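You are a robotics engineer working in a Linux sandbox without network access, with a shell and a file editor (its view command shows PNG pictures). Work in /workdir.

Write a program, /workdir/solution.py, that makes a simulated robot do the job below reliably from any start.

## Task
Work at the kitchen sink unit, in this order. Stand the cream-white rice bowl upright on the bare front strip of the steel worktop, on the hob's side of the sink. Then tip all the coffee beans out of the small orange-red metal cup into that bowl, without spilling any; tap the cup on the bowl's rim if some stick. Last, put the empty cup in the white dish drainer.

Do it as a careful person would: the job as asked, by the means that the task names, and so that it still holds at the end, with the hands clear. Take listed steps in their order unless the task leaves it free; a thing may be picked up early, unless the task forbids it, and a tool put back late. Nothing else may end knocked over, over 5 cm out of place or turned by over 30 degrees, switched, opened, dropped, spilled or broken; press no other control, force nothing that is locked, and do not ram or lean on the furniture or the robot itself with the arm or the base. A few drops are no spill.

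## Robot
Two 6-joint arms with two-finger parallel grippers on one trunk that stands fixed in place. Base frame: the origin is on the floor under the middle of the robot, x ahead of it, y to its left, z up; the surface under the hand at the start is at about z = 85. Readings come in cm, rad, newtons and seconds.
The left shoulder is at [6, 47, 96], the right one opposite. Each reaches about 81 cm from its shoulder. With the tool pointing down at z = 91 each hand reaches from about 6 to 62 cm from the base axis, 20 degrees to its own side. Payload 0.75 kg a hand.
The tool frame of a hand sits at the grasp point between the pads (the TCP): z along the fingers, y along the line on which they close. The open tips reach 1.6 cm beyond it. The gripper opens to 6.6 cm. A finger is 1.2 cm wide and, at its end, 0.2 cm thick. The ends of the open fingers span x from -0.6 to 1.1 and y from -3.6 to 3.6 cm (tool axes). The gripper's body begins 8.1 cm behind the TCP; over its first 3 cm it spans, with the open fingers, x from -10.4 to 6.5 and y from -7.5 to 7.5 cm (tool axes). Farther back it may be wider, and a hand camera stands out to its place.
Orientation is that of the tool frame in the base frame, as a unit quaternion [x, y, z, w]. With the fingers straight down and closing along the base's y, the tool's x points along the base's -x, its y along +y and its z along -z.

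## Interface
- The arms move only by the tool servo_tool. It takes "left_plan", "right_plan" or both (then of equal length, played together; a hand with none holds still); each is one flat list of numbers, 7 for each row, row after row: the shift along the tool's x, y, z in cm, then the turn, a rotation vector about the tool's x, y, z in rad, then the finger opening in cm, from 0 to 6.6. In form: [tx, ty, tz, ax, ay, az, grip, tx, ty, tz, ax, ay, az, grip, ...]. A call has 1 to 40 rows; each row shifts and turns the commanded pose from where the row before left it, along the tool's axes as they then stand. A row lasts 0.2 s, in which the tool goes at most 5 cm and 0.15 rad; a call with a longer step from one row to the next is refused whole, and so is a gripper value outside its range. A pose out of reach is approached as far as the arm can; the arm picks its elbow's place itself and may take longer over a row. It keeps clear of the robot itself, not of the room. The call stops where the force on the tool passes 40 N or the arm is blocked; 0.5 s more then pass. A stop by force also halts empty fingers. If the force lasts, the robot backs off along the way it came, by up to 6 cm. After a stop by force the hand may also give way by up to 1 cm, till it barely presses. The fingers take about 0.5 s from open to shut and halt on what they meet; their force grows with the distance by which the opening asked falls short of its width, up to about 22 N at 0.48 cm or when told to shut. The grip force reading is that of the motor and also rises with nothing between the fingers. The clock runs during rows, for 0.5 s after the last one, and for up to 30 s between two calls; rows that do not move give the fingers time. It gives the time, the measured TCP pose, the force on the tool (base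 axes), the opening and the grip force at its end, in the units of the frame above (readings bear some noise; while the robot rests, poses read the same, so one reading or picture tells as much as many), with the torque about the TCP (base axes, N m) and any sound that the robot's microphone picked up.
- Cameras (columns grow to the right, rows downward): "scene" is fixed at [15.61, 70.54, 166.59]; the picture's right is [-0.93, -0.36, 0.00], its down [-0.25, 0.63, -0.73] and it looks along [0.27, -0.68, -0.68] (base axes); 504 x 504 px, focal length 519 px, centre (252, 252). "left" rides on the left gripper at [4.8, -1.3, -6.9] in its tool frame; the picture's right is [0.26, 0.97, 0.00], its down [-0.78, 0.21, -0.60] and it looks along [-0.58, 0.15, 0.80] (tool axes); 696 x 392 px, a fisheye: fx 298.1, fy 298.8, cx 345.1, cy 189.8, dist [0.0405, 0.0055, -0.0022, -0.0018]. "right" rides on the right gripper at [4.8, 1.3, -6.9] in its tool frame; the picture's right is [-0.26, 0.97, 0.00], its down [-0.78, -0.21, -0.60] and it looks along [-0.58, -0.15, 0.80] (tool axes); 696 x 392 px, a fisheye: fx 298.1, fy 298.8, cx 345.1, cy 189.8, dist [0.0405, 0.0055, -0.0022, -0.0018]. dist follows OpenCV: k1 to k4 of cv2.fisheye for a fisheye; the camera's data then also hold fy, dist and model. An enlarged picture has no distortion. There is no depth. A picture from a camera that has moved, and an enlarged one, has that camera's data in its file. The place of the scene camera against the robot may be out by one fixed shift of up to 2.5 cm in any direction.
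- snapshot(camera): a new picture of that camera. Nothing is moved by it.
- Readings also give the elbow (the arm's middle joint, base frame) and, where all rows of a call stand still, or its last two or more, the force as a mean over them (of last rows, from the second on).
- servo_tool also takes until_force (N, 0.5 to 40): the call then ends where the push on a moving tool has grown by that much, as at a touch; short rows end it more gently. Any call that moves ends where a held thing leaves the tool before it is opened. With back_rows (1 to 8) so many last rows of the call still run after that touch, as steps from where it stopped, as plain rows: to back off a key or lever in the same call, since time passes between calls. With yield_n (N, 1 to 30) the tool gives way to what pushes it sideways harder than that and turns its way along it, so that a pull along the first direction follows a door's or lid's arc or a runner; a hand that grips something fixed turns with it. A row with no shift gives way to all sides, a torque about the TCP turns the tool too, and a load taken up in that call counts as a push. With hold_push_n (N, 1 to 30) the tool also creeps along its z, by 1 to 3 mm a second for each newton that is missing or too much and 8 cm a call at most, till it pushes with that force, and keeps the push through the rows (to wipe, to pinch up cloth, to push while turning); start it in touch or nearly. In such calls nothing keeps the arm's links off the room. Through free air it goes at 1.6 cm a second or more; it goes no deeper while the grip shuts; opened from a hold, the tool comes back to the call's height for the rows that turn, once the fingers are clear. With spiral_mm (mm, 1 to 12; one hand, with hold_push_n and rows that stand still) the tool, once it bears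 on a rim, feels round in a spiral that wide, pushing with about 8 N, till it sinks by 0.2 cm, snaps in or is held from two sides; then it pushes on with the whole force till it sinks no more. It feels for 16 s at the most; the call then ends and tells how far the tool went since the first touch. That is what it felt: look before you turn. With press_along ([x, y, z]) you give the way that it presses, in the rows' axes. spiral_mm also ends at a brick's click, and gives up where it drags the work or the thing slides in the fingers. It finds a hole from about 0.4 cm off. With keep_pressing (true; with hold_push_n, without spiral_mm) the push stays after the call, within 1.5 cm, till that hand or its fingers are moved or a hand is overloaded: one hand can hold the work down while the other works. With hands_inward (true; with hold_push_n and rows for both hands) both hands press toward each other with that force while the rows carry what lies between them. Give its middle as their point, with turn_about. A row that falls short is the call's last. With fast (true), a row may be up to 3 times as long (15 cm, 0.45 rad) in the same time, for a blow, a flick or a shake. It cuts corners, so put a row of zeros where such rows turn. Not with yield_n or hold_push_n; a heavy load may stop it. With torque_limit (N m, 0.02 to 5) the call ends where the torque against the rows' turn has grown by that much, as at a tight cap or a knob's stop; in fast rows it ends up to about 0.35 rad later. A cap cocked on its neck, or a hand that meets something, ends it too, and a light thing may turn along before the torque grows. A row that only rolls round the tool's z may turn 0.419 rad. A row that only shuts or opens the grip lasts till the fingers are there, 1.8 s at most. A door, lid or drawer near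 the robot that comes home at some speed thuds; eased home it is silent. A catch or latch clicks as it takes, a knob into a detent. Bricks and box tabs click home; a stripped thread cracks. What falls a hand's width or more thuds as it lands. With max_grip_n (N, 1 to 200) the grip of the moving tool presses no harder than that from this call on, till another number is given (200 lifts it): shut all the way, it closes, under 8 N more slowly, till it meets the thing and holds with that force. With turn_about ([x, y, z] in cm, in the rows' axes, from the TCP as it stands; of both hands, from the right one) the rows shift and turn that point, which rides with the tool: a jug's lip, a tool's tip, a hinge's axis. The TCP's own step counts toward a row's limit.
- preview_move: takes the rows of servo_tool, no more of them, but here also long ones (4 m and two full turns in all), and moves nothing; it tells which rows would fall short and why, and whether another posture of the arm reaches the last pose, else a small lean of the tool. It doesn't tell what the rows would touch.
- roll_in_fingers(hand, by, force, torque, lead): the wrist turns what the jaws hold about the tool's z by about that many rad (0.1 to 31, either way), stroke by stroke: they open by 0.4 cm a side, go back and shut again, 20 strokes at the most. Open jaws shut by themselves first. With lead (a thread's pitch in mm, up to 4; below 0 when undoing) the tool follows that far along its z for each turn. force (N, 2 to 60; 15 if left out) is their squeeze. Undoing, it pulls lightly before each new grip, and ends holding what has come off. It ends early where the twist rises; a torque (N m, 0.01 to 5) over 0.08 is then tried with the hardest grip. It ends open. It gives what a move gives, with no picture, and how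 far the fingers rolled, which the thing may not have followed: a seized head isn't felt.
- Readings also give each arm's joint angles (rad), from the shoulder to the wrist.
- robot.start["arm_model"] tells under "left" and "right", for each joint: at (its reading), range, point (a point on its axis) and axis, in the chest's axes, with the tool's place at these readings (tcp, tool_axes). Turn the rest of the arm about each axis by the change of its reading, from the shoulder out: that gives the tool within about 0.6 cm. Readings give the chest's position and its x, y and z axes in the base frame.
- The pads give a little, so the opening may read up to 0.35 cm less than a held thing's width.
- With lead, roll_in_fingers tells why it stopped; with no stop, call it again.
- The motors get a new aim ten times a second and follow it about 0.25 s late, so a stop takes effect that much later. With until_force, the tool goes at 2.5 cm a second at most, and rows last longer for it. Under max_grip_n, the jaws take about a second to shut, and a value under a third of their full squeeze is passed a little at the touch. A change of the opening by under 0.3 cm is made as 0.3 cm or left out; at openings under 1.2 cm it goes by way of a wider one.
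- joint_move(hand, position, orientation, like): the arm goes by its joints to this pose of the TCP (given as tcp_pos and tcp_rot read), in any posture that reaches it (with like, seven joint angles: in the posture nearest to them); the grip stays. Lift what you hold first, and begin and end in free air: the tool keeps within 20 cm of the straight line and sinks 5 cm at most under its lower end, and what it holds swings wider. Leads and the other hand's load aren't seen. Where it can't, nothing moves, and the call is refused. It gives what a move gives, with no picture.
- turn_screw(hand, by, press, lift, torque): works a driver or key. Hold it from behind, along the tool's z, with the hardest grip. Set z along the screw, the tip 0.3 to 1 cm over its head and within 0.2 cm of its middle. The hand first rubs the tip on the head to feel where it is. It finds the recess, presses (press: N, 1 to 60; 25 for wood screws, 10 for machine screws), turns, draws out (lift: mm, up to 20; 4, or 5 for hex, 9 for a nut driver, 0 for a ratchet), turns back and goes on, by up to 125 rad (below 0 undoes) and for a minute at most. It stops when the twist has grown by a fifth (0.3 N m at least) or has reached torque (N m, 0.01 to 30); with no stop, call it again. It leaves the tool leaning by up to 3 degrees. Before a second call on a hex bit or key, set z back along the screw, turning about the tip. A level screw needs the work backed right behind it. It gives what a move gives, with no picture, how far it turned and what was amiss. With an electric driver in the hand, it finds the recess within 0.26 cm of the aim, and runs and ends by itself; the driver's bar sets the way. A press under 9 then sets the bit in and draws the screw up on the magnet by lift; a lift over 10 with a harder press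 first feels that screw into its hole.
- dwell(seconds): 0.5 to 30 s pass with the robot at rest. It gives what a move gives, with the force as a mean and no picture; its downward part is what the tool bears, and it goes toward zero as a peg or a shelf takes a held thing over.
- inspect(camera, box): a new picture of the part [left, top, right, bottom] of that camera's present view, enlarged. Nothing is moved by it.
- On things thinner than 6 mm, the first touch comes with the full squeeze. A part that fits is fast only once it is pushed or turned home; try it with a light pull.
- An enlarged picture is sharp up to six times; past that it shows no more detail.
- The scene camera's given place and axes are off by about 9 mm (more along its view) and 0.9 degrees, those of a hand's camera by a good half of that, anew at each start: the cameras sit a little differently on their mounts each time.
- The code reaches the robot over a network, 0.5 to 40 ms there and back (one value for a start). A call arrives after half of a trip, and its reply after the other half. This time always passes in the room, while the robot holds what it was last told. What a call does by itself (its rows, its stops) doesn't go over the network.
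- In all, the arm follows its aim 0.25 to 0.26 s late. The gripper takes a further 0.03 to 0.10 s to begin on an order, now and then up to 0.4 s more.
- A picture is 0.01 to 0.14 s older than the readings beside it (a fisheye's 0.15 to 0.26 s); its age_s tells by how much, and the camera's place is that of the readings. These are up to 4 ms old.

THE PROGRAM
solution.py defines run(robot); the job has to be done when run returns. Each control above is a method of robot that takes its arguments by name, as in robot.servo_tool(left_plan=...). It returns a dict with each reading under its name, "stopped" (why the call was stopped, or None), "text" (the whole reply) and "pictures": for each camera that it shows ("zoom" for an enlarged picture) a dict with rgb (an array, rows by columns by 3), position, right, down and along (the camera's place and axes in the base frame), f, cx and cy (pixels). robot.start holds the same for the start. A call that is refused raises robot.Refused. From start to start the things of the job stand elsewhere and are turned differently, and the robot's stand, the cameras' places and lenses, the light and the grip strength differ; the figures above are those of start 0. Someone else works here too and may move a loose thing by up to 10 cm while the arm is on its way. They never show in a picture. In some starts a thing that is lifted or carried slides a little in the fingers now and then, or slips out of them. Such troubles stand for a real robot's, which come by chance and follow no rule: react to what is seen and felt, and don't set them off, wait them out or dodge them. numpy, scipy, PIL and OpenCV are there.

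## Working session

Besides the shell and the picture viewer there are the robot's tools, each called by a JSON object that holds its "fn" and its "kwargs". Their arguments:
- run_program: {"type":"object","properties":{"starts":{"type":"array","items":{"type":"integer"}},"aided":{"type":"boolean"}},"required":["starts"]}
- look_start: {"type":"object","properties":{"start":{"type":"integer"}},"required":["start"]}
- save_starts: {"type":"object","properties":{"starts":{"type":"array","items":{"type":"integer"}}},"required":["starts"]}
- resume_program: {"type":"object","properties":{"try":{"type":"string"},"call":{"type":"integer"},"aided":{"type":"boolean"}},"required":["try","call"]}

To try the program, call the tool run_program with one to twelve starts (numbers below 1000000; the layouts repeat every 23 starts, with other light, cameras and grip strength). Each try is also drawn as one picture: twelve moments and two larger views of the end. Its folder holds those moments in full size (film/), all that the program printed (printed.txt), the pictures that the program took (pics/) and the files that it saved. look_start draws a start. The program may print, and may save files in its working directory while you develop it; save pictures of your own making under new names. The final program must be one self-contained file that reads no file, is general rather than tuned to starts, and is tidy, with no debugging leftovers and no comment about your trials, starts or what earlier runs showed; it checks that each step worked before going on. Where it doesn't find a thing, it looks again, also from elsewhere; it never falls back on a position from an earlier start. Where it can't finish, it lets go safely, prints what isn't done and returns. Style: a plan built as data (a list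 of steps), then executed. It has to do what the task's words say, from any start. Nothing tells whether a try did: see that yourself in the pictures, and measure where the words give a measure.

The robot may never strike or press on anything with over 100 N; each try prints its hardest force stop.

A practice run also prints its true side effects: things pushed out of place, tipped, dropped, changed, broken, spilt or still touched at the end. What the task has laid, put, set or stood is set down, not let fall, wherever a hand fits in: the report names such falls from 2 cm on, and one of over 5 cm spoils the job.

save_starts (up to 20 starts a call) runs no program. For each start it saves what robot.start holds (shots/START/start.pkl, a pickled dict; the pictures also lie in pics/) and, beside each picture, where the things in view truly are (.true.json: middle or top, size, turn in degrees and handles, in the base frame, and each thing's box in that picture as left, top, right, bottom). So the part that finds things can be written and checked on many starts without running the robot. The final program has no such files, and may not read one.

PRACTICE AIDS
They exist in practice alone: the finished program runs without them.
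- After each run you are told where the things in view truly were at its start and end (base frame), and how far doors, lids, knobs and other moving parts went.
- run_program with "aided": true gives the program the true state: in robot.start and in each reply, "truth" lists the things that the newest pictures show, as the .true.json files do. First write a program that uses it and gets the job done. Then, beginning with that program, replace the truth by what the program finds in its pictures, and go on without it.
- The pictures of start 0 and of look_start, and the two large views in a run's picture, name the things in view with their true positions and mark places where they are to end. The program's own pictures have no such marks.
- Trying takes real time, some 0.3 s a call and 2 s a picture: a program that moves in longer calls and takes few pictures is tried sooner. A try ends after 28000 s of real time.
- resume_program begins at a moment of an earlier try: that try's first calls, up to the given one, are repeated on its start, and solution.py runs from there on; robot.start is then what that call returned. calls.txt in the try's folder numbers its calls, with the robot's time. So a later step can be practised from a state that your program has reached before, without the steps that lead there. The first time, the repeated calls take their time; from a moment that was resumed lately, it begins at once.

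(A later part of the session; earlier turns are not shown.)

```bash
cd /workdir; cat src/15_sight.py
```

```text
# ---------------------------------------------------------------- sight

class View:
    """A picture, with the pose of its camera (axes: right, down, along)."""

    def __init__(self, picture):
        self.rgb = picture["rgb"]
        axes = np.c_[picture["right"], picture["down"], picture["along"]]
        self.pose = Pose(np.array(picture["position"], float), Rotation.from_matrix(axes).as_matrix())
        self.focal = np.array([picture["f"], picture.get("fy", picture["f"])])
        self.centre = np.array([picture["cx"], picture["cy"]])
        self.angles = np.linspace(0, 1.5, 600)
        if picture.get("model") == "fisheye":
            self.radii = self.angles * np.polyval([*picture["dist"][::-1], 1], self.angles ** 2)
        else:
            self.radii = np.tan(self.angles)

    def pixels(self, points):
        q = self.pose.to_local(points)
        radius = np.interp(np.arctan2(norm(q[..., :2]), q[..., 2]), self.angles, self.radii)
        return self.centre + self.focal * unit(q[..., :2]) * radius[..., None]

    def rays(self, pixels):
        """Directions of pixels in the camera's own axes."""
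        q = (pixels - self.centre) / self.focal
        angle = np.interp(norm(q), self.radii, self.angles)
        return np.c_[unit(q) * np.sin(angle)[:, None], np.cos(angle)]

    @cached_property
    def colour(self):
        """The picture, smoothed and freed of its colour cast."""
        rgb = cv2.GaussianBlur(self.rgb.astype(np.float32), (0, 0), 0.8)
        mean = rgb.mean(2)
        neutral = (mean > 90) & (rgb.max(2) < 250) & (np.ptp(rgb, axis=2) < 0.3 * mean)
        return rgb / np.median(rgb[neutral] / mean[neutral, None], axis=0) if neutral.any() else rgb

    @cached_property
    def grey(self):
        return self.colour.mean(2)

    @cached_property
    def red(self):
        return self.colour[..., 0] - self.colour[..., 1]

    @cached_property
    def copper(self):
        """1 within the hull of each copper-coloured patch, else 0."""
        mask = (self.red > 0.23 * (self.colour[..., :2].sum(2) + 16)).astype(np.uint8)
        mask = cv2.morphologyEx(mask, cv2.MORPH_CLOSE, np.ones((7, 7)))
        for patch in cv2.findContours(mask, cv2.RETR_EXTERNAL, cv2.CHAIN_APPROX_SIMPLE)[0]:
            cv2.fillConvexPoly(mask, cv2.convexHull(patch), 1)
        return mask.astype(np.float32)


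def sample(layer, pixels):
    """A layer's values at a grid of pixels; NaN outside the picture."""
    return cv2.remap(layer, pixels.astype(np.float32), None, cv2.INTER_LINEAR, borderValue=np.nan)


def feature_matches(views):
    """Spots seen in two views: the two views' numbers and the two rays, leaving out the fingers."""
    room = (np.sort([view.grey for view in views], axis=0)[-2] > 90).astype(np.uint8)
    room = cv2.erode(room, np.ones((9, 9)))
    sift, features, matches = cv2.SIFT_create(contrastThreshold=0.015), [], []
    for view in views:
        lit = 255 * (cv2.cvtColor(view.rgb, cv2.COLOR_RGB2GRAY) / 255) ** 0.7
        spots, looks = sift.detectAndCompute(lit.astype(np.uint8), room)
        if len(spots) < 10:
            raise Trouble("a hand camera shows next to nothing")
        features.append((view.rays(np.array([s.pt for s in spots]) - 0.25), unit(np.sqrt(looks))))
    for (i, (rays_i, looks_i)), (j, (rays_j, looks_j)) in itertools.combinations(enumerate(features), 2):
        unlike = 1 - looks_i @ looks_j.T
        best, (first, second) = unlike.argmin(1), np.partition(unlike, 1, axis=1)[:, :2].T
        sure = (first < 0.64 * second) & (unlike.argmin(0)[best] == np.arange(len(best)))
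        matches.append(np.c_[np.tile([i, j], (sure.sum(), 1)), rays_i[sure], rays_j[best[sure]]])
    matches = np.unique(np.vstack(matches), axis=0)
    return *matches[:, :2].T.astype(int), matches[:, 2:5], matches[:, 5:]


def ground_grid(z):
    """Points of a level plane over the whole work area, MAP_STEP apart."""
    x, y = np.meshgrid(np.arange(10, 90, MAP_STEP), np.arange(-70, 50, MAP_STEP))
    return np.stack([x, y, np.full_like(x, z)], -1)


def peak(score, grid, near):
    """The highest score and its grid point; within MOVE_RANGE of the pose near, if one is given."""
    if near:
        score = np.where(norm(grid[..., :2] - near.p[:2]) < MOVE_RANGE, score, -np.inf)
    return score.max(), grid.reshape(-1, 3)[score.argmax()]


def search_loops(views, near, loops, heights, yaws=(0,)):
    """The level pose at which closed rows of points best follow the pictures' edges."""
    half = int(norm(np.vstack(loops)).max() / MAP_STEP) + 2
    options = []
    for z in heights:
        grid = ground_grid(z)
        edges = np.zeros(grid.shape[:2], complex)
        for view in views:
            dy, dx = np.nan_to_num(np.gradient(sample(view.grey, view.pixels(grid))))
            edges += (dx + 1j * dy) ** 2 / (dx * dx + dy * dy + 16)
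        for yaw in yaws:
            template = np.zeros((2 * half + 1,) * 2, complex)
            for loop in (loop @ rot_z(yaw).T for loop in loops):
                along = unit(np.roll(loop, -1, 0) - np.roll(loop, 1, 0))
                columns, rows = np.round(half - loop[:, :2] / MAP_STEP).astype(int).T
                np.add.at(template, (rows, columns), (along[:, 1] + 1j * along[:, 0]) ** 2)
            score = ndimage.gaussian_filter(fftconvolve(edges, template, "same").real, 0.7)
            merit, place = peak(score, grid, near)
            options.append((merit, Pose(place, rot_z(yaw))))
    return best_of(options)


def search_cup(views, near):
    """The upright pose at which the pictures' copper patches overlap the most."""
    grid = ground_grid(WORKTOP_Z + 3)
    votes = sum(np.nan_to_num(sample(view.copper, view.pixels(grid))) for view in views)
    place = peak(ndimage.gaussian_filter(votes, 2 / MAP_STEP), grid, near)[1]
    return Pose(at_height(place, WORKTOP_Z + CUP_HEIGHT), np.eye(3))


def fit_outline(views, outline, guess, spread, layer="grey"):
    """Shift and turn a thing till its outline lies on the pictures' edges.

    outline(eye) gives points and their neighbours along the outline, in the thing's own frame.
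    spread is how far the guess may be out: cm along, then degrees about, its three axes.
    Gives the pose and, for each view, the share of the outline that is borne out.
    """
    def posed(x):
        return Pose(guess.to_world(x[:3] * spread[:3]), guess.R @ turn(np.radians(x[3:] * spread[3:])))

    def misses(x):
        pose = posed(x)
        return [((view.pixels(pose.to_world(points)) - seen) * across).sum(1)
                for view, points, seen, across in edges]

    def cost(x):
        miss = np.concatenate(misses(x)) / (reach * 3)
        return np.r_[miss / np.sqrt(1 + miss ** 2), x]

    x, spread = np.zeros(6), np.array(spread, float)
    for reach in [r for r in (2.0, 1.4, 1.0, 0.6, 0.35, 0.25) if r <= max(1.0, spread[0])]:
        edges, counts = [], []
        for view in views:
            pose = posed(x)
            points, neighbours = outline(pose.to_local(view.pose.p))
            at = view.pixels(pose.to_world(points))
            across = unit(view.pixels(pose.to_world(neighbours)) - at)[:, ::-1] * (-1, 1)
            across *= np.sign(((at - at.mean(0)) * across).sum(1, keepdims=True))
            width = max(3, int(reach * view.focal[0] / norm(pose.p - view.pose.p)))
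            steps = np.arange(-width, width + 0.1, 0.5)
            slope = np.gradient(sample(getattr(view, layer), at[:, None] + steps[:, None] * across[:, None]), axis=1)
            slope = np.nan_to_num(np.abs(slope) if layer == "grey" else -slope)
            strength = np.sqrt(np.maximum(slope, 0)) * (1 - 0.5 * (steps / width) ** 2)
            pick = strength.argmax(1)
            clear = (slope[np.arange(len(at)), pick] > 0.8) & (np.abs(steps[pick]) < width)
            edges.append((view, points[clear], (at + steps[pick, None] * across)[clear], across[clear]))
            counts.append(len(points))
        x = least_squares(cost, x, max_nfev=12).x
    pose = posed(x)
    return pose, np.array([(np.abs(miss) < max(1.0, 0.1 * view.focal[0] / norm(pose.p - view.pose.p))).sum() / count
                           for view, miss, count in zip(views, misses(x), counts)])


def loops_outline(loops):
    """The outline of a thing that shows the same closed loops from every side."""
    points, neighbours = np.vstack(loops), np.vstack([np.roll(loop, -1, 0) for loop in loops])
    return lambda eye: (points, neighbours)


def cup_outline(eye):
    """The cup's silhouette as seen from eye. The cup's frame is at the middle of its mouth."""
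    rim, foot = ring(CUP_RIM_R), ring(CUP_FOOT_R, -CUP_HEIGHT)
    facing = ((eye - rim) * ring(1, (CUP_FOOT_R - CUP_RIM_R) / CUP_HEIGHT)).sum(1) > 0
    pairs = [(loop[shows], np.roll(loop, -1, 0)[shows])
             for loop, shows in ((rim, facing != (eye[2] > 0)), (foot, facing != (eye[2] < -CUP_HEIGHT)))]
    for k in np.flatnonzero(facing != np.roll(facing, 1)):
        side = np.linspace(rim[k], foot[k], 20)
        pairs.append((side[1:-1], side[2:]))
    return tuple(map(np.vstack, zip(*pairs)))


def drainer_loops():
    outside = rounded_box(DRAINER_OUTSIDE)
    outside[:, 0] += np.sign(outside[:, 0]) * DRAINER_TAB[0] * (np.abs(outside[:, 1]) < DRAINER_TAB[1])
    return [outside, rounded_box(DRAINER_INSIDE)]


class Looks(NamedTuple):
    """How a thing is told in pictures."""
    outline: Callable
    search: Callable
    spread: tuple
    layer: str
    least_support: float
    toppled: Pose = None    # how it lies on its side, about the point of the floor under its middle

    def fit(self, views, guesses, spread):
        """The support and the pose of the best fit from these guesses; (0, None) if none is borne out."""
        fits = [fit_outline(views, self.outline, guess, spread, self.layer) for guess in guesses]
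        return max(((np.sort(support)[-3:].mean(), pose) for pose, support in fits
                    if support.max() >= self.least_support), key=lambda fit: fit[0], default=(0, None))

    def find(self, views, near=None):
        """The thing's pose anywhere in the views, or about the pose near; None if it isn't seen."""
        guess = self.search(views, near)
        support, pose = self.fit(views, [guess, near] if near else [guess], self.spread)
        if self.toppled and support < 0.8:
            guesses = [Pose(flat(guess.p), rot_z(yaw)).then(self.toppled) for yaw in range(0, 360, 30)]
            lying_support, lying = self.fit(views, guesses, (2, 2, 1, 12, 12, 0))
            if lying_support > max(support + 0.1, self.least_support):
                return lying
        return pose


def looks_of_loops(loops, heights, yaws, spread, least_support, toppled=None):
    search = partial(search_loops, loops=loops, heights=heights, yaws=yaws)
    return Looks(loops_outline(loops), search, spread, "grey", least_support, toppled)


LOOKS = {
    "hob": looks_of_loops([ring(HOB_RING_R, count=160)], [HOB_TOP_Z], [0], (1, 1, 1, 2, 2, 0), 0.55),
    "drainer": looks_of_loops(drainer_loops(), [DRAINER_TOP_Z], range(-90, 90, 3), (1, 1, 1, 1, 1, 3), 0.4),
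    "bowl": looks_of_loops([ring(BOWL_RIM_R, count=120)], np.add((WORKTOP_Z, DRAINER_FLOOR_Z), BOWL_HEIGHT), [0],
                           (1, 1, 0.7, 2, 2, 0), 0.62, Pose((WORKTOP_Z + BOWL_HEIGHT + 0.4) * UP, rot_y(45))),
    "cup": Looks(cup_outline, search_cup, (2, 2, 0.5, 4, 4, 0), "red", 0.55,
                 Pose(np.array([CUP_HEIGHT / 2, 0, WORKTOP_Z + CUP_RIM_R + 0.4]), rot_y(83))),
}


def bowl_in_fingers(view, tool, held):
    """The pose of the pinched bowl, which may have slid down the fingers and swung; None if unclear."""
    guesses = [tool.then(Pose(slide * UP, np.eye(3))).then(held).then(Pose(np.array(PINCH_POINT), rot_y(swing)))
               .then(Pose(-np.array(PINCH_POINT), np.eye(3))) for slide in (0, 1.2, 2.4) for swing in (0, 12, 24)]
    return LOOKS["bowl"]._replace(least_support=0.3).fit([view], guesses, (1, 1, 1, 8, 8, 0))[1]


def cup_in_fingers(view, tool, held):
    """The pose of the gripped cup, which may have slid and swung between the pads; None if unclear."""
    return LOOKS["cup"].fit([view], [tool.then(held)], (2, 0.4, 2, 4, 10, 0))[1]


def share_unmoved(before, now, points):
    """The share of the edges within the points' outline that two views of a fixed camera have alike."""
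    within = np.zeros(before.grey.shape, np.uint8)
    cv2.fillConvexPoly(within, cv2.convexHull(before.pixels(points).astype(np.int32)), 1)
    old, new = (np.stack(np.gradient(view.grey), -1) for view in (before, now))
    edges = (within > 0) & (norm(old) > 6)
    return (norm(new - old) < 0.4 * norm(old))[edges].sum() / max(edges.sum(), 200)


def cup_box(view, expected):
    """The box [left, top, right, bottom] round the copper patch that lies where the cup is expected."""
    count, _, stats, middles = cv2.connectedComponentsWithStats(view.copper.astype(np.uint8))
    pixel, size = view.pixels(expected), view.focal[0] * CUP_RIM_R / norm(expected - view.pose.p)
    middle = best_of((stats[k, cv2.CC_STAT_AREA], middles[k]) for k in range(1, count)
                     if norm(middles[k] - pixel) < 3 * size and stats[k, cv2.CC_STAT_AREA] > size ** 2)
    if middle is None:
        raise Trouble("the other hand does not see the cup")
    half = ZOOM_MARGIN * size
    middle = np.clip(middle, half, np.array(view.rgb.shape[1::-1]) - half - 1)
    return [int(v) for v in (*(middle - half), *(middle + half))]


def beans_in_mouth(zoom):
    """Whether an enlarged picture of the cup's mouth shows dull patches on the copper inside it."""
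    cm = len(zoom.rgb) / (2 * ZOOM_MARGIN * CUP_RIM_R)
    inside = ndimage.distance_transform_edt(zoom.copper) > 0.35 * cm
    if inside.sum() < 10 * cm ** 2:
        raise Trouble("the other hand cannot see into the cup")
    red, bright = (cv2.GaussianBlur(layer, (0, 0), 0.05 * cm) for layer in (zoom.red, zoom.colour[..., 0]))
    dull = (red < 0.2 * ndimage.maximum_filter(red, int(0.6 * cm))) & (red < 0.55 * bright)
    return (dull & inside).sum() > 0.05 * cm ** 2


def beans_in_bowl(view, bowl):
    """Whether a picture from above shows a dark heap on the bowl's floor."""
    floor = bowl.to_world([ring(radius, 1.2 - BOWL_HEIGHT) for radius in np.linspace(0.3, 2.5, 8)])
    return (sample(view.grey, view.pixels(floor)) < 50).mean() > 0.15
```

```bash
cd /workdir; cat src/20_arm.py src/30_kitchen.py
```

```text
# ---------------------------------------------------------------- arms

class Arm:
    """One arm: its kinematics, its readings and its moves.

    The motors' readings are out by an offset at each joint. Only reading and command are in the
    motors' terms; all other poses are true ones, as far as calibrate has found the offsets.
    """

    def __init__(self, robot, side):
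        self.robot, self.side = robot, side
        self.sign = 1 if side == "left" else -1
        model = robot.start["arm_model"][side]
        shoulder, elbow, wrist = (np.array(model["point"][k]) for k in (1, 3, 5))
        self.shoulder = shoulder + robot.start["chest position"]
        self.upper, self.fore = norm(elbow - shoulder), norm(wrist - elbow)
        self.hand = norm(model["tcp"] - wrist)
        self.offsets = np.zeros(6)
        self.read(robot.start)
        self.lens = View(robot.start["pictures"][side])
        self.told_mount = self.mount = self.reading.inverse().then(self.lens.pose)
        self.command = self.goal = self.reading
        self.grip, self.load = OPEN, None

    def read(self, reply):
        rotation = Rotation.from_quat(reply[self.side + "_tcp_rot"]).as_matrix()
        self.reading = Pose(np.array(reply[self.side + "_tcp_pos"]), rotation)
        self.gap = reply[self.side + "_finger_gap"]

    @property
    def pose(self):
        return self.chain(self.joints(self.reading) + self.offsets)

    @property
    def aim(self):
        return self.chain(self.joints(self.command) + self.offsets)

    def joints(self, pose):
        """Bearing, slopes of upper arm and forearm (from upright) and the three wrist angles."""
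        w = pose.backed(self.hand).p - self.shoulder
        d, a, b = norm(w), self.upper, self.fore
        slope = np.arctan2(norm(w[:2]), w[2])
        upper = slope - np.arccos(np.clip((a * a + d * d - b * b) / (2 * a * d), -1, 1))
        fore = slope + np.arccos(np.clip((b * b + d * d - a * a) / (2 * b * d), -1, 1))
        m = (rot_z(bearing(w)) @ rot_y(np.degrees(fore))).T @ pose.R
        wrist = np.arctan2(m[1, 2], m[0, 2]), np.arccos(np.clip(m[2, 2], -1, 1)), np.arctan2(m[2, 1], -m[2, 0])
        return np.r_[bearing(w), np.degrees([upper, fore, *wrist])]

    def chain(self, q):
        """The tool's pose at these joint angles."""
        upper, fore = rot_z(q[0]) @ rot_y(q[1]), rot_z(q[0]) @ rot_y(q[2])
        axes = fore @ rot_z(q[3]) @ rot_y(q[4]) @ rot_z(q[5])
        return Pose(self.shoulder + self.upper * upper[:, 2] + self.fore * fore[:, 2] + self.hand * axes[:, 2], axes)

    def motor_pose(self, pose):
        """What to command for a true pose, drawn in where it lies beyond the arm's reach."""
        pose = self.chain(self.joints(pose) - self.offsets)
        w = pose.backed(self.hand).p - self.shoulder
        return pose.shifted(-unit(w) * max(0.0, norm(w) - (self.upper + self.fore - 0.3)))

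    def slack(self, *poses):
        """Room left to the arm's nearest limit over these poses; 6 degrees count as 1 cm."""
        room = []
        for pose in poses:
            w = pose.backed(self.hand).p - self.shoulder
            q = self.joints(pose) - self.offsets
            angles = min(100 - abs(q[0]), 79 - q[1], 160 - abs(q[3]), q[4] - 12, 122 - q[4], 168 - abs(q[5]))
            room.append(min(self.upper + self.fore - 0.6 - norm(w), (norm(w[:2]) - 14) / 2, angles / 6))
        return min(room)

    def body(self, gap):
        """Points that stand for the hand, in the tool frame."""
        fingers = [[x * (0.6 + 2 * t), y * (gap / 2 + 0.2 + 2.2 * t), 1.6 - 9.6 * t]
                   for t in np.linspace(0, 1, 9) for x in (-1, 0, 1) for y in (-1, 1)]
        lens = -1.3 * self.sign
        return np.vstack([fingers,
                          block((-2.4, 2.4), (-7.5, 7.5), (-11, -8.1)),
                          block((-10.4, -5), (-2.3, 2.3), (-13.5, -9.5)),
                          block((4.2, 6.5), (lens - 1, lens + 1), (-9, -6.7)),
                          block((-3, 3), (-3, 3), (-23, -11))])

    def mirrored(self, x, y, z, yaw, lean, roll):
        """This arm's counterpart of a pose of the right hand."""
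        return Pose(np.array([x, -self.sign * y, z], float), tool_axes(-self.sign * yaw, lean, -self.sign * roll))

    def sight(self, pixel):
        """The direction, in the tool frame, that a pixel of the hand's camera looks along."""
        return self.mount.R @ self.lens.rays(np.array([pixel], float))[0]

    def look(self):
        """Come to rest and take a picture."""
        self.send([], rest=2)
        view = View(self.robot.snapshot(camera=self.side)["pictures"][self.side])
        view.joints = self.joints(view.pose.then(self.told_mount.inverse()))
        return self.place_camera(view)

    def place_camera(self, view):
        """Put a view of this hand's camera where it truly was taken."""
        view.pose = self.chain(view.joints + self.offsets).then(self.mount)
        return view

    def look_round(self):
        views = []
        for stop in ROUND:
            self.travel(self.mirrored(*stop))
            views.append(self.look())
        return views

    def calibrate(self, views):
        """Find the joints' offsets and the camera's true mount, so that the views agree."""
        def apply(x):
            self.offsets = np.r_[0, x[:5] * (1, 1, 3, 3, 3)]
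            self.mount = Pose(self.told_mount.p + 0.5 * x[5:8], turn(0.007 * x[8:]) @ self.told_mount.R)
            places, axes = map(np.array, zip(*(self.place_camera(view).pose for view in views)))
            a, b = (axes[i] @ rays_i[..., None])[..., 0], (axes[j] @ rays_j[..., None])[..., 0]
            plane_a, plane_b = np.cross(places[j] - places[i], a), np.cross(places[j] - places[i], b)
            return np.degrees((plane_a * b).sum(1) / np.hypot(norm(plane_a), norm(plane_b)))

        def cost(x):
            miss = apply(x) / tolerance
            return np.r_[miss / np.sqrt(1 + miss ** 2 / 2), 2 * x]

        i, j, rays_i, rays_j = feature_matches(views)
        x = np.zeros(11)
        for tolerance in (2, 1, 0.5, 0.25, 0.12):
            x = least_squares(cost, x, max_nfev=20).x
        agreeing = (np.abs(apply(x)) < 0.2).sum()
        self.goal = self.aim
        if agreeing < 120:
            raise Trouble(f"the {self.side} hand's pictures do not agree with one another")

    def send(self, poses, rest=0):
        """Command one pose a row, then rest rows."""
        rows = [self.command]
        for pose in poses:
            rows += line(rows[-1], self.motor_pose(pose), 4.9, 0.148)
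        rows += [rows[-1]] * rest
        for first in range(0, len(rows) - 1, 40):
            part = rows[first:first + 41]
            plan = [float(value) for a, b in itertools.pairwise(part)
                    for value in (*a.to_local(b.p), *Rotation.from_matrix(a.R.T @ b.R).as_rotvec(), self.grip)]
            try:
                reply = self.robot.servo_tool(**{self.side + "_plan": plan})
            except self.robot.Refused as refusal:
                self.goal = self.aim
                raise Trouble(f"a move of the {self.side} arm was refused: {refusal}") from refusal
            self.read(reply)
            self.command = part[-1]
            stopped = reply["stopped"] or ("out of reach" if "out of reach" in reply["text"] else None)
            if stopped:
                self.command, self.goal = self.reading, self.pose
            if self.load and self.gap < LEAST_GAP[self.load]:
                raise Trouble(f"the {self.load} is not between the fingers")
            if stopped:
                raise Trouble(f"the {self.side} arm was stopped: {stopped}")

    def move(self, *goals, step=2.0, swing=0.1, rest=0):
        """Go through the goals in straight lines."""
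        poses = [self.aim]
        for goal in goals:
            poses += line(poses[-1], goal, step, swing)
        self.goal = goals[-1]
        self.send(poses[1:], rest)

    def travel(self, goal):
        """Rise above the things on the worktop, swing across by way of the joints, and come down."""
        start, end = (pose.at_least(CARRY_Z if self.load else TRAVEL_Z) for pose in (self.aim, goal))
        if start.p[2] > self.pose.p[2] + 3:
            self.move(start, step=1.5, rest=3)
        first, last = self.joints(start), self.joints(end)
        count = int(np.abs(last - first).max() / 12) + 2
        way = [self.chain(first + t * (last - first)).at_least(start.p[2] + t * (end.p[2] - start.p[2]))
               for t in np.linspace(0, 1, count)]
        self.move(*way, goal, step=3.0 if self.load else 4.0, swing=0.14)

    def park(self):
        if not self.parked():
            self.travel(self.mirrored(*PARKED))

    def parked(self):
        return norm(self.pose.p - self.mirrored(*PARKED).p) < 5

    def lead(self, gain):
        """How far the aim should lead the goal, given what the soft joints now fall short of it."""
        lead = self.aim.p - self.goal.p + gain * (self.goal.p - self.pose.p)
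        return unit(lead) * min(norm(lead), 2.2)

    def settle(self, within=0.15):
        """Nudge the aim till the tool is at the goal."""
        for _ in range(4):
            if norm(self.goal.p - self.pose.p) < within:
                break
            self.send(line(self.aim, self.goal.shifted(self.lead(0.9)), 1.0, 0.1), rest=1)

    def track(self, goals, rows=4, step=1.0, swing=0.06):
        """Follow a path closely: a few rows a call, with a correction after each call."""
        path = [self.goal]
        for goal in goals:
            path += line(path[-1], goal, step, swing)
        for first in range(1, len(path), rows):
            part = path[first:first + rows]
            old, new = self.aim.p - self.goal.p, self.lead(0.7)
            self.goal = part[-1]
            self.send([pose.shifted(old + (new - old) * (k + 1) / len(part)) for k, pose in enumerate(part)])

        self.grip = opening
        self.send([], rest=4)

    def lower_to_touch(self, pose):
        """Sink to the pose, and a little past it, till the tool no longer follows; then take the push off.

        Gives how far above the pose the tool came to rest.
        """
        stalled, near = 0, pose.lifted(1.6)
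        for goal in line(self.goal, near, 1.0, 0.06) + line(near, pose.lifted(-3), 0.3, 1):
            height, lead = self.pose.p[2], flat(self.lead(0.6 * (not stalled)))
            self.goal = goal
            self.send(line(self.aim, goal.shifted(lead), 0.5, 0.06), rest=1)
            behind = self.pose.p[2] - self.aim.p[2]
            stalled = stalled + 1 if height - self.pose.p[2] < 0.12 and behind > 0.5 else 0
            if stalled == 2 or behind > 1.5 or self.pose.p[2] < pose.p[2] - 1:
                break
        self.send([self.aim.lifted(max(0.0, behind - 0.4))], rest=1)
        self.goal = self.aim
        return self.pose.p[2] - pose.p[2]


# ---------------------------------------------------------------- planning

def cup_grip(lean=CUP_GRIP_LEAN):
    """The tool's pose in the cup's frame."""
    return Pose(-CUP_GRIP_DEPTH * UP, tool_axes(0, lean))


def bowl_grip(roll, lean=BOWL_WALL_LEAN):
    """The tool's pose in the bowl's frame."""
    return Pose(np.array(PINCH_POINT), tool_axes(0, lean, roll))


SQUARE_GRIP = cup_grip().inverse()


def spun(pose, yaw):
    """The pose turned about its own z."""
    return Pose(pose.p, pose.R @ rot_z(yaw))


def holding(held, place, axes):
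    """The tool pose with these axes at which the middle of the held vessel's mouth is at place."""
    return Pose(place - axes @ held.p, axes)


def levelled(held, pose):
    """The tool pose, turned just so far that the held vessel is upright."""
    return Pose(pose.p, turn_between(pose.then(held).R[:, 2], UP) @ pose.R)


def grip_lean(held):
    """The lean of the tool at which the cup, held at this pose in the tool frame, is upright."""
    return angle_between(held.R[:, 2], -UP)


def above(pose):
    """Where the hand comes from to set a thing down at this pose, and goes after letting go."""
    return pose.backed(3).lifted(8.5)


def plan_viewpoint(arm, target, distance, direction=-UP, yaws=range(-120, 121, 15), leans=range(-20, 51, 5)):
    """A pose from which a free part of the hand's picture shows the target, about along direction."""
    options = []
    for pixel in PIXELS_BESIDE_CUP if arm.load else FREE_PIXELS:
        sight = arm.sight(pixel)
        for axes in itertools.starmap(tool_axes, itertools.product(yaws, leans)):
            along = axes @ sight
            pose = Pose(target - distance * along - axes @ arm.mount.p, axes)
            farther = max(0.0, TRAVEL_Z + 1.5 * bool(arm.load) - pose.p[2]) / max(-along[2], 0.1)
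            pose = pose.shifted(-farther * along)
            slack = arm.slack(pose)
            if slack > 0 and farther < 12:
                awkward = angle_between(along, direction) / 25 + abs(arm.joints(pose)[5]) / 200 + farther / 8
                options.append((min(slack, 2) - awkward, pose))
    return best_of(options)


def pour_pose(bowl, held, axes):
    """The tool pose with these axes at which the cup's lip hangs just over the bowl's middle."""
    tool = Pose(np.zeros(3), axes)
    cup = tool.then(held)
    mouth, angle = cup.R[:, 2], tilt(cup)
    lip = cup.p + CUP_RIM_R * unit(mouth[2] * mouth - UP) * min(1, angle / 50)
    place = bowl.p - lip + unit(flat(mouth)) * np.interp(angle, [0, 60, 100], [0, 0.5, -0.8])
    hang = min(lowest(cup, SHELLS["cup"]), lowest(tool, FINGERTIPS))
    return Pose(at_height(place, bowl.p[2] + np.interp(angle, [0, 60, 90], [1.5, 1.1, 0.9]) - hang), axes)


def pour_path(bowl, held, yaw, way):
    """25 poses that turn the cup over: a half roll with the fingers going down, then a swing up."""
    upright = grip_lean(held)
    rolls = np.r_[np.linspace(0, 180, 13), np.full(12, 180)]
    sinking = np.interp(rolls[:13], [0, 45, 90, 135, 180], [1, 0.58, 0.36, 0.27, 0.22]) * upright
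    leans = np.r_[sinking, np.linspace(sinking[-1], min(POUR_TILT - upright, 78), 13)[1:]]
    return [pour_pose(bowl, held, tool_axes(yaw, lean, way * roll)) for lean, roll in zip(leans, rolls)]


def tap_pose(bowl, held, axes):
    """The tool pose with these axes at which the overturned cup's side lies on the bowl's rim."""
    cup = Pose(np.zeros(3), axes).then(held)
    mouth = cup.R[:, 2]
    side = cup.p - 2.2 * mouth + np.interp(2.2, [0, CUP_HEIGHT], [CUP_RIM_R, CUP_FOOT_R]) * unit(mouth[2] * mouth - UP)
    return Pose(bowl.p - BOWL_RIM_R * unit(flat(mouth)) - side, axes)


class Kitchen:
    """Where the things were last seen, and the poses in which an arm can work on them.

    A plan that the arm cannot reach, or that has no room, comes out as None.
    """

    def __init__(self):
        self.at = {}

    @property
    def strip(self):
        """The middle of the worktop's front strip."""
        return at_height(self.at["hob"].p[:2] + STRIP_FROM_HOB, WORKTOP_Z)

    def on_strip(self, bowl):
        off = np.abs(bowl.p - self.strip - BOWL_HEIGHT * UP)
        return all(off < (*STRIP_LEEWAY, 1.5)) and tilt(bowl) < UPRIGHT_TILT

    def in_drainer(self, place):
        return rounded_box_distance(self.at["drainer"].to_local([place]), DRAINER_INSIDE)[0] < -1

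    def floor_under(self, place):
        return DRAINER_FLOOR_Z if self.in_drainer(place) else WORKTOP_Z

    def room(self, points, poses, *vessels):
        """How far points that ride through the poses keep off the drainer and the named vessels."""
        points = np.vstack([pose.to_world(points) for pose in poses])
        q = self.at["drainer"].to_local(points)
        inside = -rounded_box_distance(q, DRAINER_INSIDE) + 0.2 * np.clip(q[:, 2], -9, 0)
        outside = rounded_box_distance(q, np.add(DRAINER_OUTSIDE, (DRAINER_TAB[0], 0, 0)))
        gaps = [clearance(np.maximum(inside, outside), q[:, 2] - 0.2)]
        for name in vessels:
            q = points - self.at[name].p
            gaps.append(clearance(norm(q[:, :2]) - (BOWL_RIM_R if name == "bowl" else CUP_RIM_R), q[:, 2]))
        return min(gaps)

    def pinch(self, arm):
        """The pose in which the fingers straddle the bowl's rim, and the bowl's pose in the tool then."""
        hand, bowl, options = arm.body(OPENING["bowl"]), self.at["bowl"], []
        for yaw, lean, roll in itertools.product(range(-180, 180, 10), (19, 23, 27, 35, 45), (-90, 90)):
            pose = spun(bowl, yaw).then(bowl_grip(roll, lean))
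            slack = arm.slack(pose, pose.backed(8))
            if slack > 0 and lowest(pose, hand) > self.floor_under(bowl.p) + 2 and pose.R[2, 2] < -0.6:
                if (room := self.room(hand, [pose, pose.backed(4)], "cup")) > 0.4:
                    awkward = abs(lean - BOWL_WALL_LEAN) / 15 + abs(arm.joints(pose)[5]) / 300 + 0.3 * (roll * arm.sign < 0)
                    options.append((0.7 * min(slack, 2) + min(room, 2) - awkward, (pose, bowl_grip(roll).inverse())))
        return best_of(options)

    def setting(self, arm, spot, pinch, held):
        """The pose that stands the bowl on the spot, if it is carried there from the pinch."""
        hand, start, options = arm.body(OPENING["bowl"]), levelled(held, pinch.backed(5).at_least(CARRY_Z)), []
        for swing in range(-90, 91, 10):
            pose = holding(held, spot.p, rot_z(swing) @ start.R)
            slack = arm.slack(pose, *line(start, above(pose).at_least(CARRY_Z), 8, 0.3)[1:])
            if slack > 0 and (room := self.room(hand, [pose], "cup")) > 1:
                options.append((min(slack, 4) + min(room, 3) - abs(swing) / 60, pose))
        return best_of(options)

    def bowl_move(self, arm, pourers):
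        """Pinch, held pose and setting pose that bring the bowl to where one of the pourers can fill it."""
        pinch, spots = self.pinch(arm), []
        for dx, dy in itertools.product((0, -1.5), range(-24, 25, 2)):
            spot = Pose(self.strip + (dx, dy, BOWL_HEIGHT), np.eye(3))
            apart, room = norm(flat(spot.p - self.at["cup"].p)), self.room(ring(BOWL_RIM_R), [spot])
            if pinch and apart > 12 and room > 0.8:
                spots.append((0.5 * min(apart, 20) + 0.4 * min(room, 4) - abs(dy) / 10 - abs(dx) / 3, spot))
        for least_slack in (1.5, 0):
            for _, spot in sorted(spots, key=lambda option: -option[0]):
                if any(self.pour(pourer, spot, SQUARE_GRIP, least_slack) for pourer in pourers):
                    if setting := self.setting(arm, spot, *pinch):
                        return *pinch, setting
        return None

    def cup_grasp(self, arm):
        """The pose in which the fingers lie on either side of the cup, and the cup's pose in the tool then."""
        hand, cup, options = arm.body(OPEN), self.at["cup"], []
        for yaw, lean in itertools.product(range(-180, 180, 5), (CUP_GRIP_LEAN, CUP_GRIP_LEAN - 10)):
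            pose = spun(cup, yaw).then(cup_grip(lean))
            slack = arm.slack(pose, pose.backed(8), pose.at_least(TRAVEL_Z), pose.backed(8).at_least(TRAVEL_Z))
            if slack > 0 and lowest(pose, hand) > self.floor_under(cup.p) + 0.3:
                if (room := self.room(hand, [pose, pose.backed(4), pose.backed(8)], "bowl")) > 0.6:
                    awkward = abs(bearing(pose.R[:, 2])) / 60 + (CUP_GRIP_LEAN - lean) / 5 + 4 * abs(pose.R[2, 1])
                    options.append((min(slack, 3) + min(room, 3) - awkward, (pose, cup_grip(lean).inverse())))
        return best_of(options)

    def pour(self, arm, bowl, held, least_slack=0):
        """The bearing of the hand and the way of its roll for a pour into this bowl."""
        hand, options = np.vstack([arm.body(OPEN), held.to_world(SHELLS["cup"])]), []
        if norm(bowl.p - arm.shoulder) > arm.upper + arm.fore + arm.hand / 2:
            return None
        for yaw, way in itertools.product(range(-90, 91, 10), (-1, 1)):
            path = pour_path(bowl, held, yaw, way)[::2]
            slack = arm.slack(*path)
            if slack > least_slack and (room := self.room(hand, path)) > 0.8:
                options.append((min(slack, 4) + min(room, 3) - abs(yaw) / 40, (yaw, way)))
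        return best_of(options)

    def tap(self, arm, bowl, held, path):
        """The pose that lays the cup on the rim, tipped as nearly as may be as at the end of the pour."""
        taps = (tap_pose(bowl, held, pose.R) for pose in path[:-7:-1])
        return next((tap for tap in taps if arm.slack(tap) > 0 and self.room(arm.body(arm.gap), [tap], "bowl") > 0.6), None)

    def showing(self, arm, viewer, held, slope):
        """Poses in which one hand tips the cup's mouth toward the camera of the other."""
        place, facing = np.array([self.strip[0] - 1, 9 * arm.sign, CARRY_Z]), np.array([0, -arm.sign * cos(slope), sin(slope)])
        shown, seeing = [], []
        for yaw in range(-150, 151, 10):
            axes = tool_axes(yaw, grip_lean(held))
            pose = holding(held, place, turn_between(axes @ held.R[:, 2], facing) @ axes)
            if abs(yaw) <= 90 and lowest(pose, arm.body(OPEN)) > DRAINER_TOP_Z + 1.5:
                shown.append((min(arm.slack(pose), 3) - abs(yaw) / 100, pose))
            sight = viewer.sight(FREE_PIXELS[0])
            axes = turn_between(tool_axes(yaw, 0) @ sight, -facing) @ tool_axes(yaw, 0)
            pose = Pose(place + 30 * facing - axes @ viewer.mount.p, axes)
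            seeing.append((viewer.slack(pose), pose))
        return best_of(shown), best_of(seeing)

    def stowage(self, arm, held):
        """The pose that stands the cup on the drainer's floor with the hand clear of its walls."""
        hand, options = np.vstack([arm.body(OPEN), held.to_world(SHELLS["cup"])]), []
        for yaw, nod in itertools.product(range(-90, 91, 10), (0, 7)):
            axes = tool_axes(yaw, grip_lean(held) - nod)
            for u, w in itertools.product(np.arange(-7.5, 7.6, 1.5), np.arange(-4.5, 4.6, 1.5)):
                mouth = at_height(self.at["drainer"].to_world([u, w, 0]), DRAINER_FLOOR_Z + CUP_HEIGHT)
                pose = holding(held, mouth, axes)
                slack = arm.slack(pose, above(pose))
                if slack > 0 and (room := self.room(hand, [pose, *line(pose, above(pose), 4, 1)[:2]])) > 0.5:
                    options.append((0.6 * min(slack, 2) + min(room, 3) - nod / 20 - abs(yaw) / 200, pose))
        return best_of(options)
```

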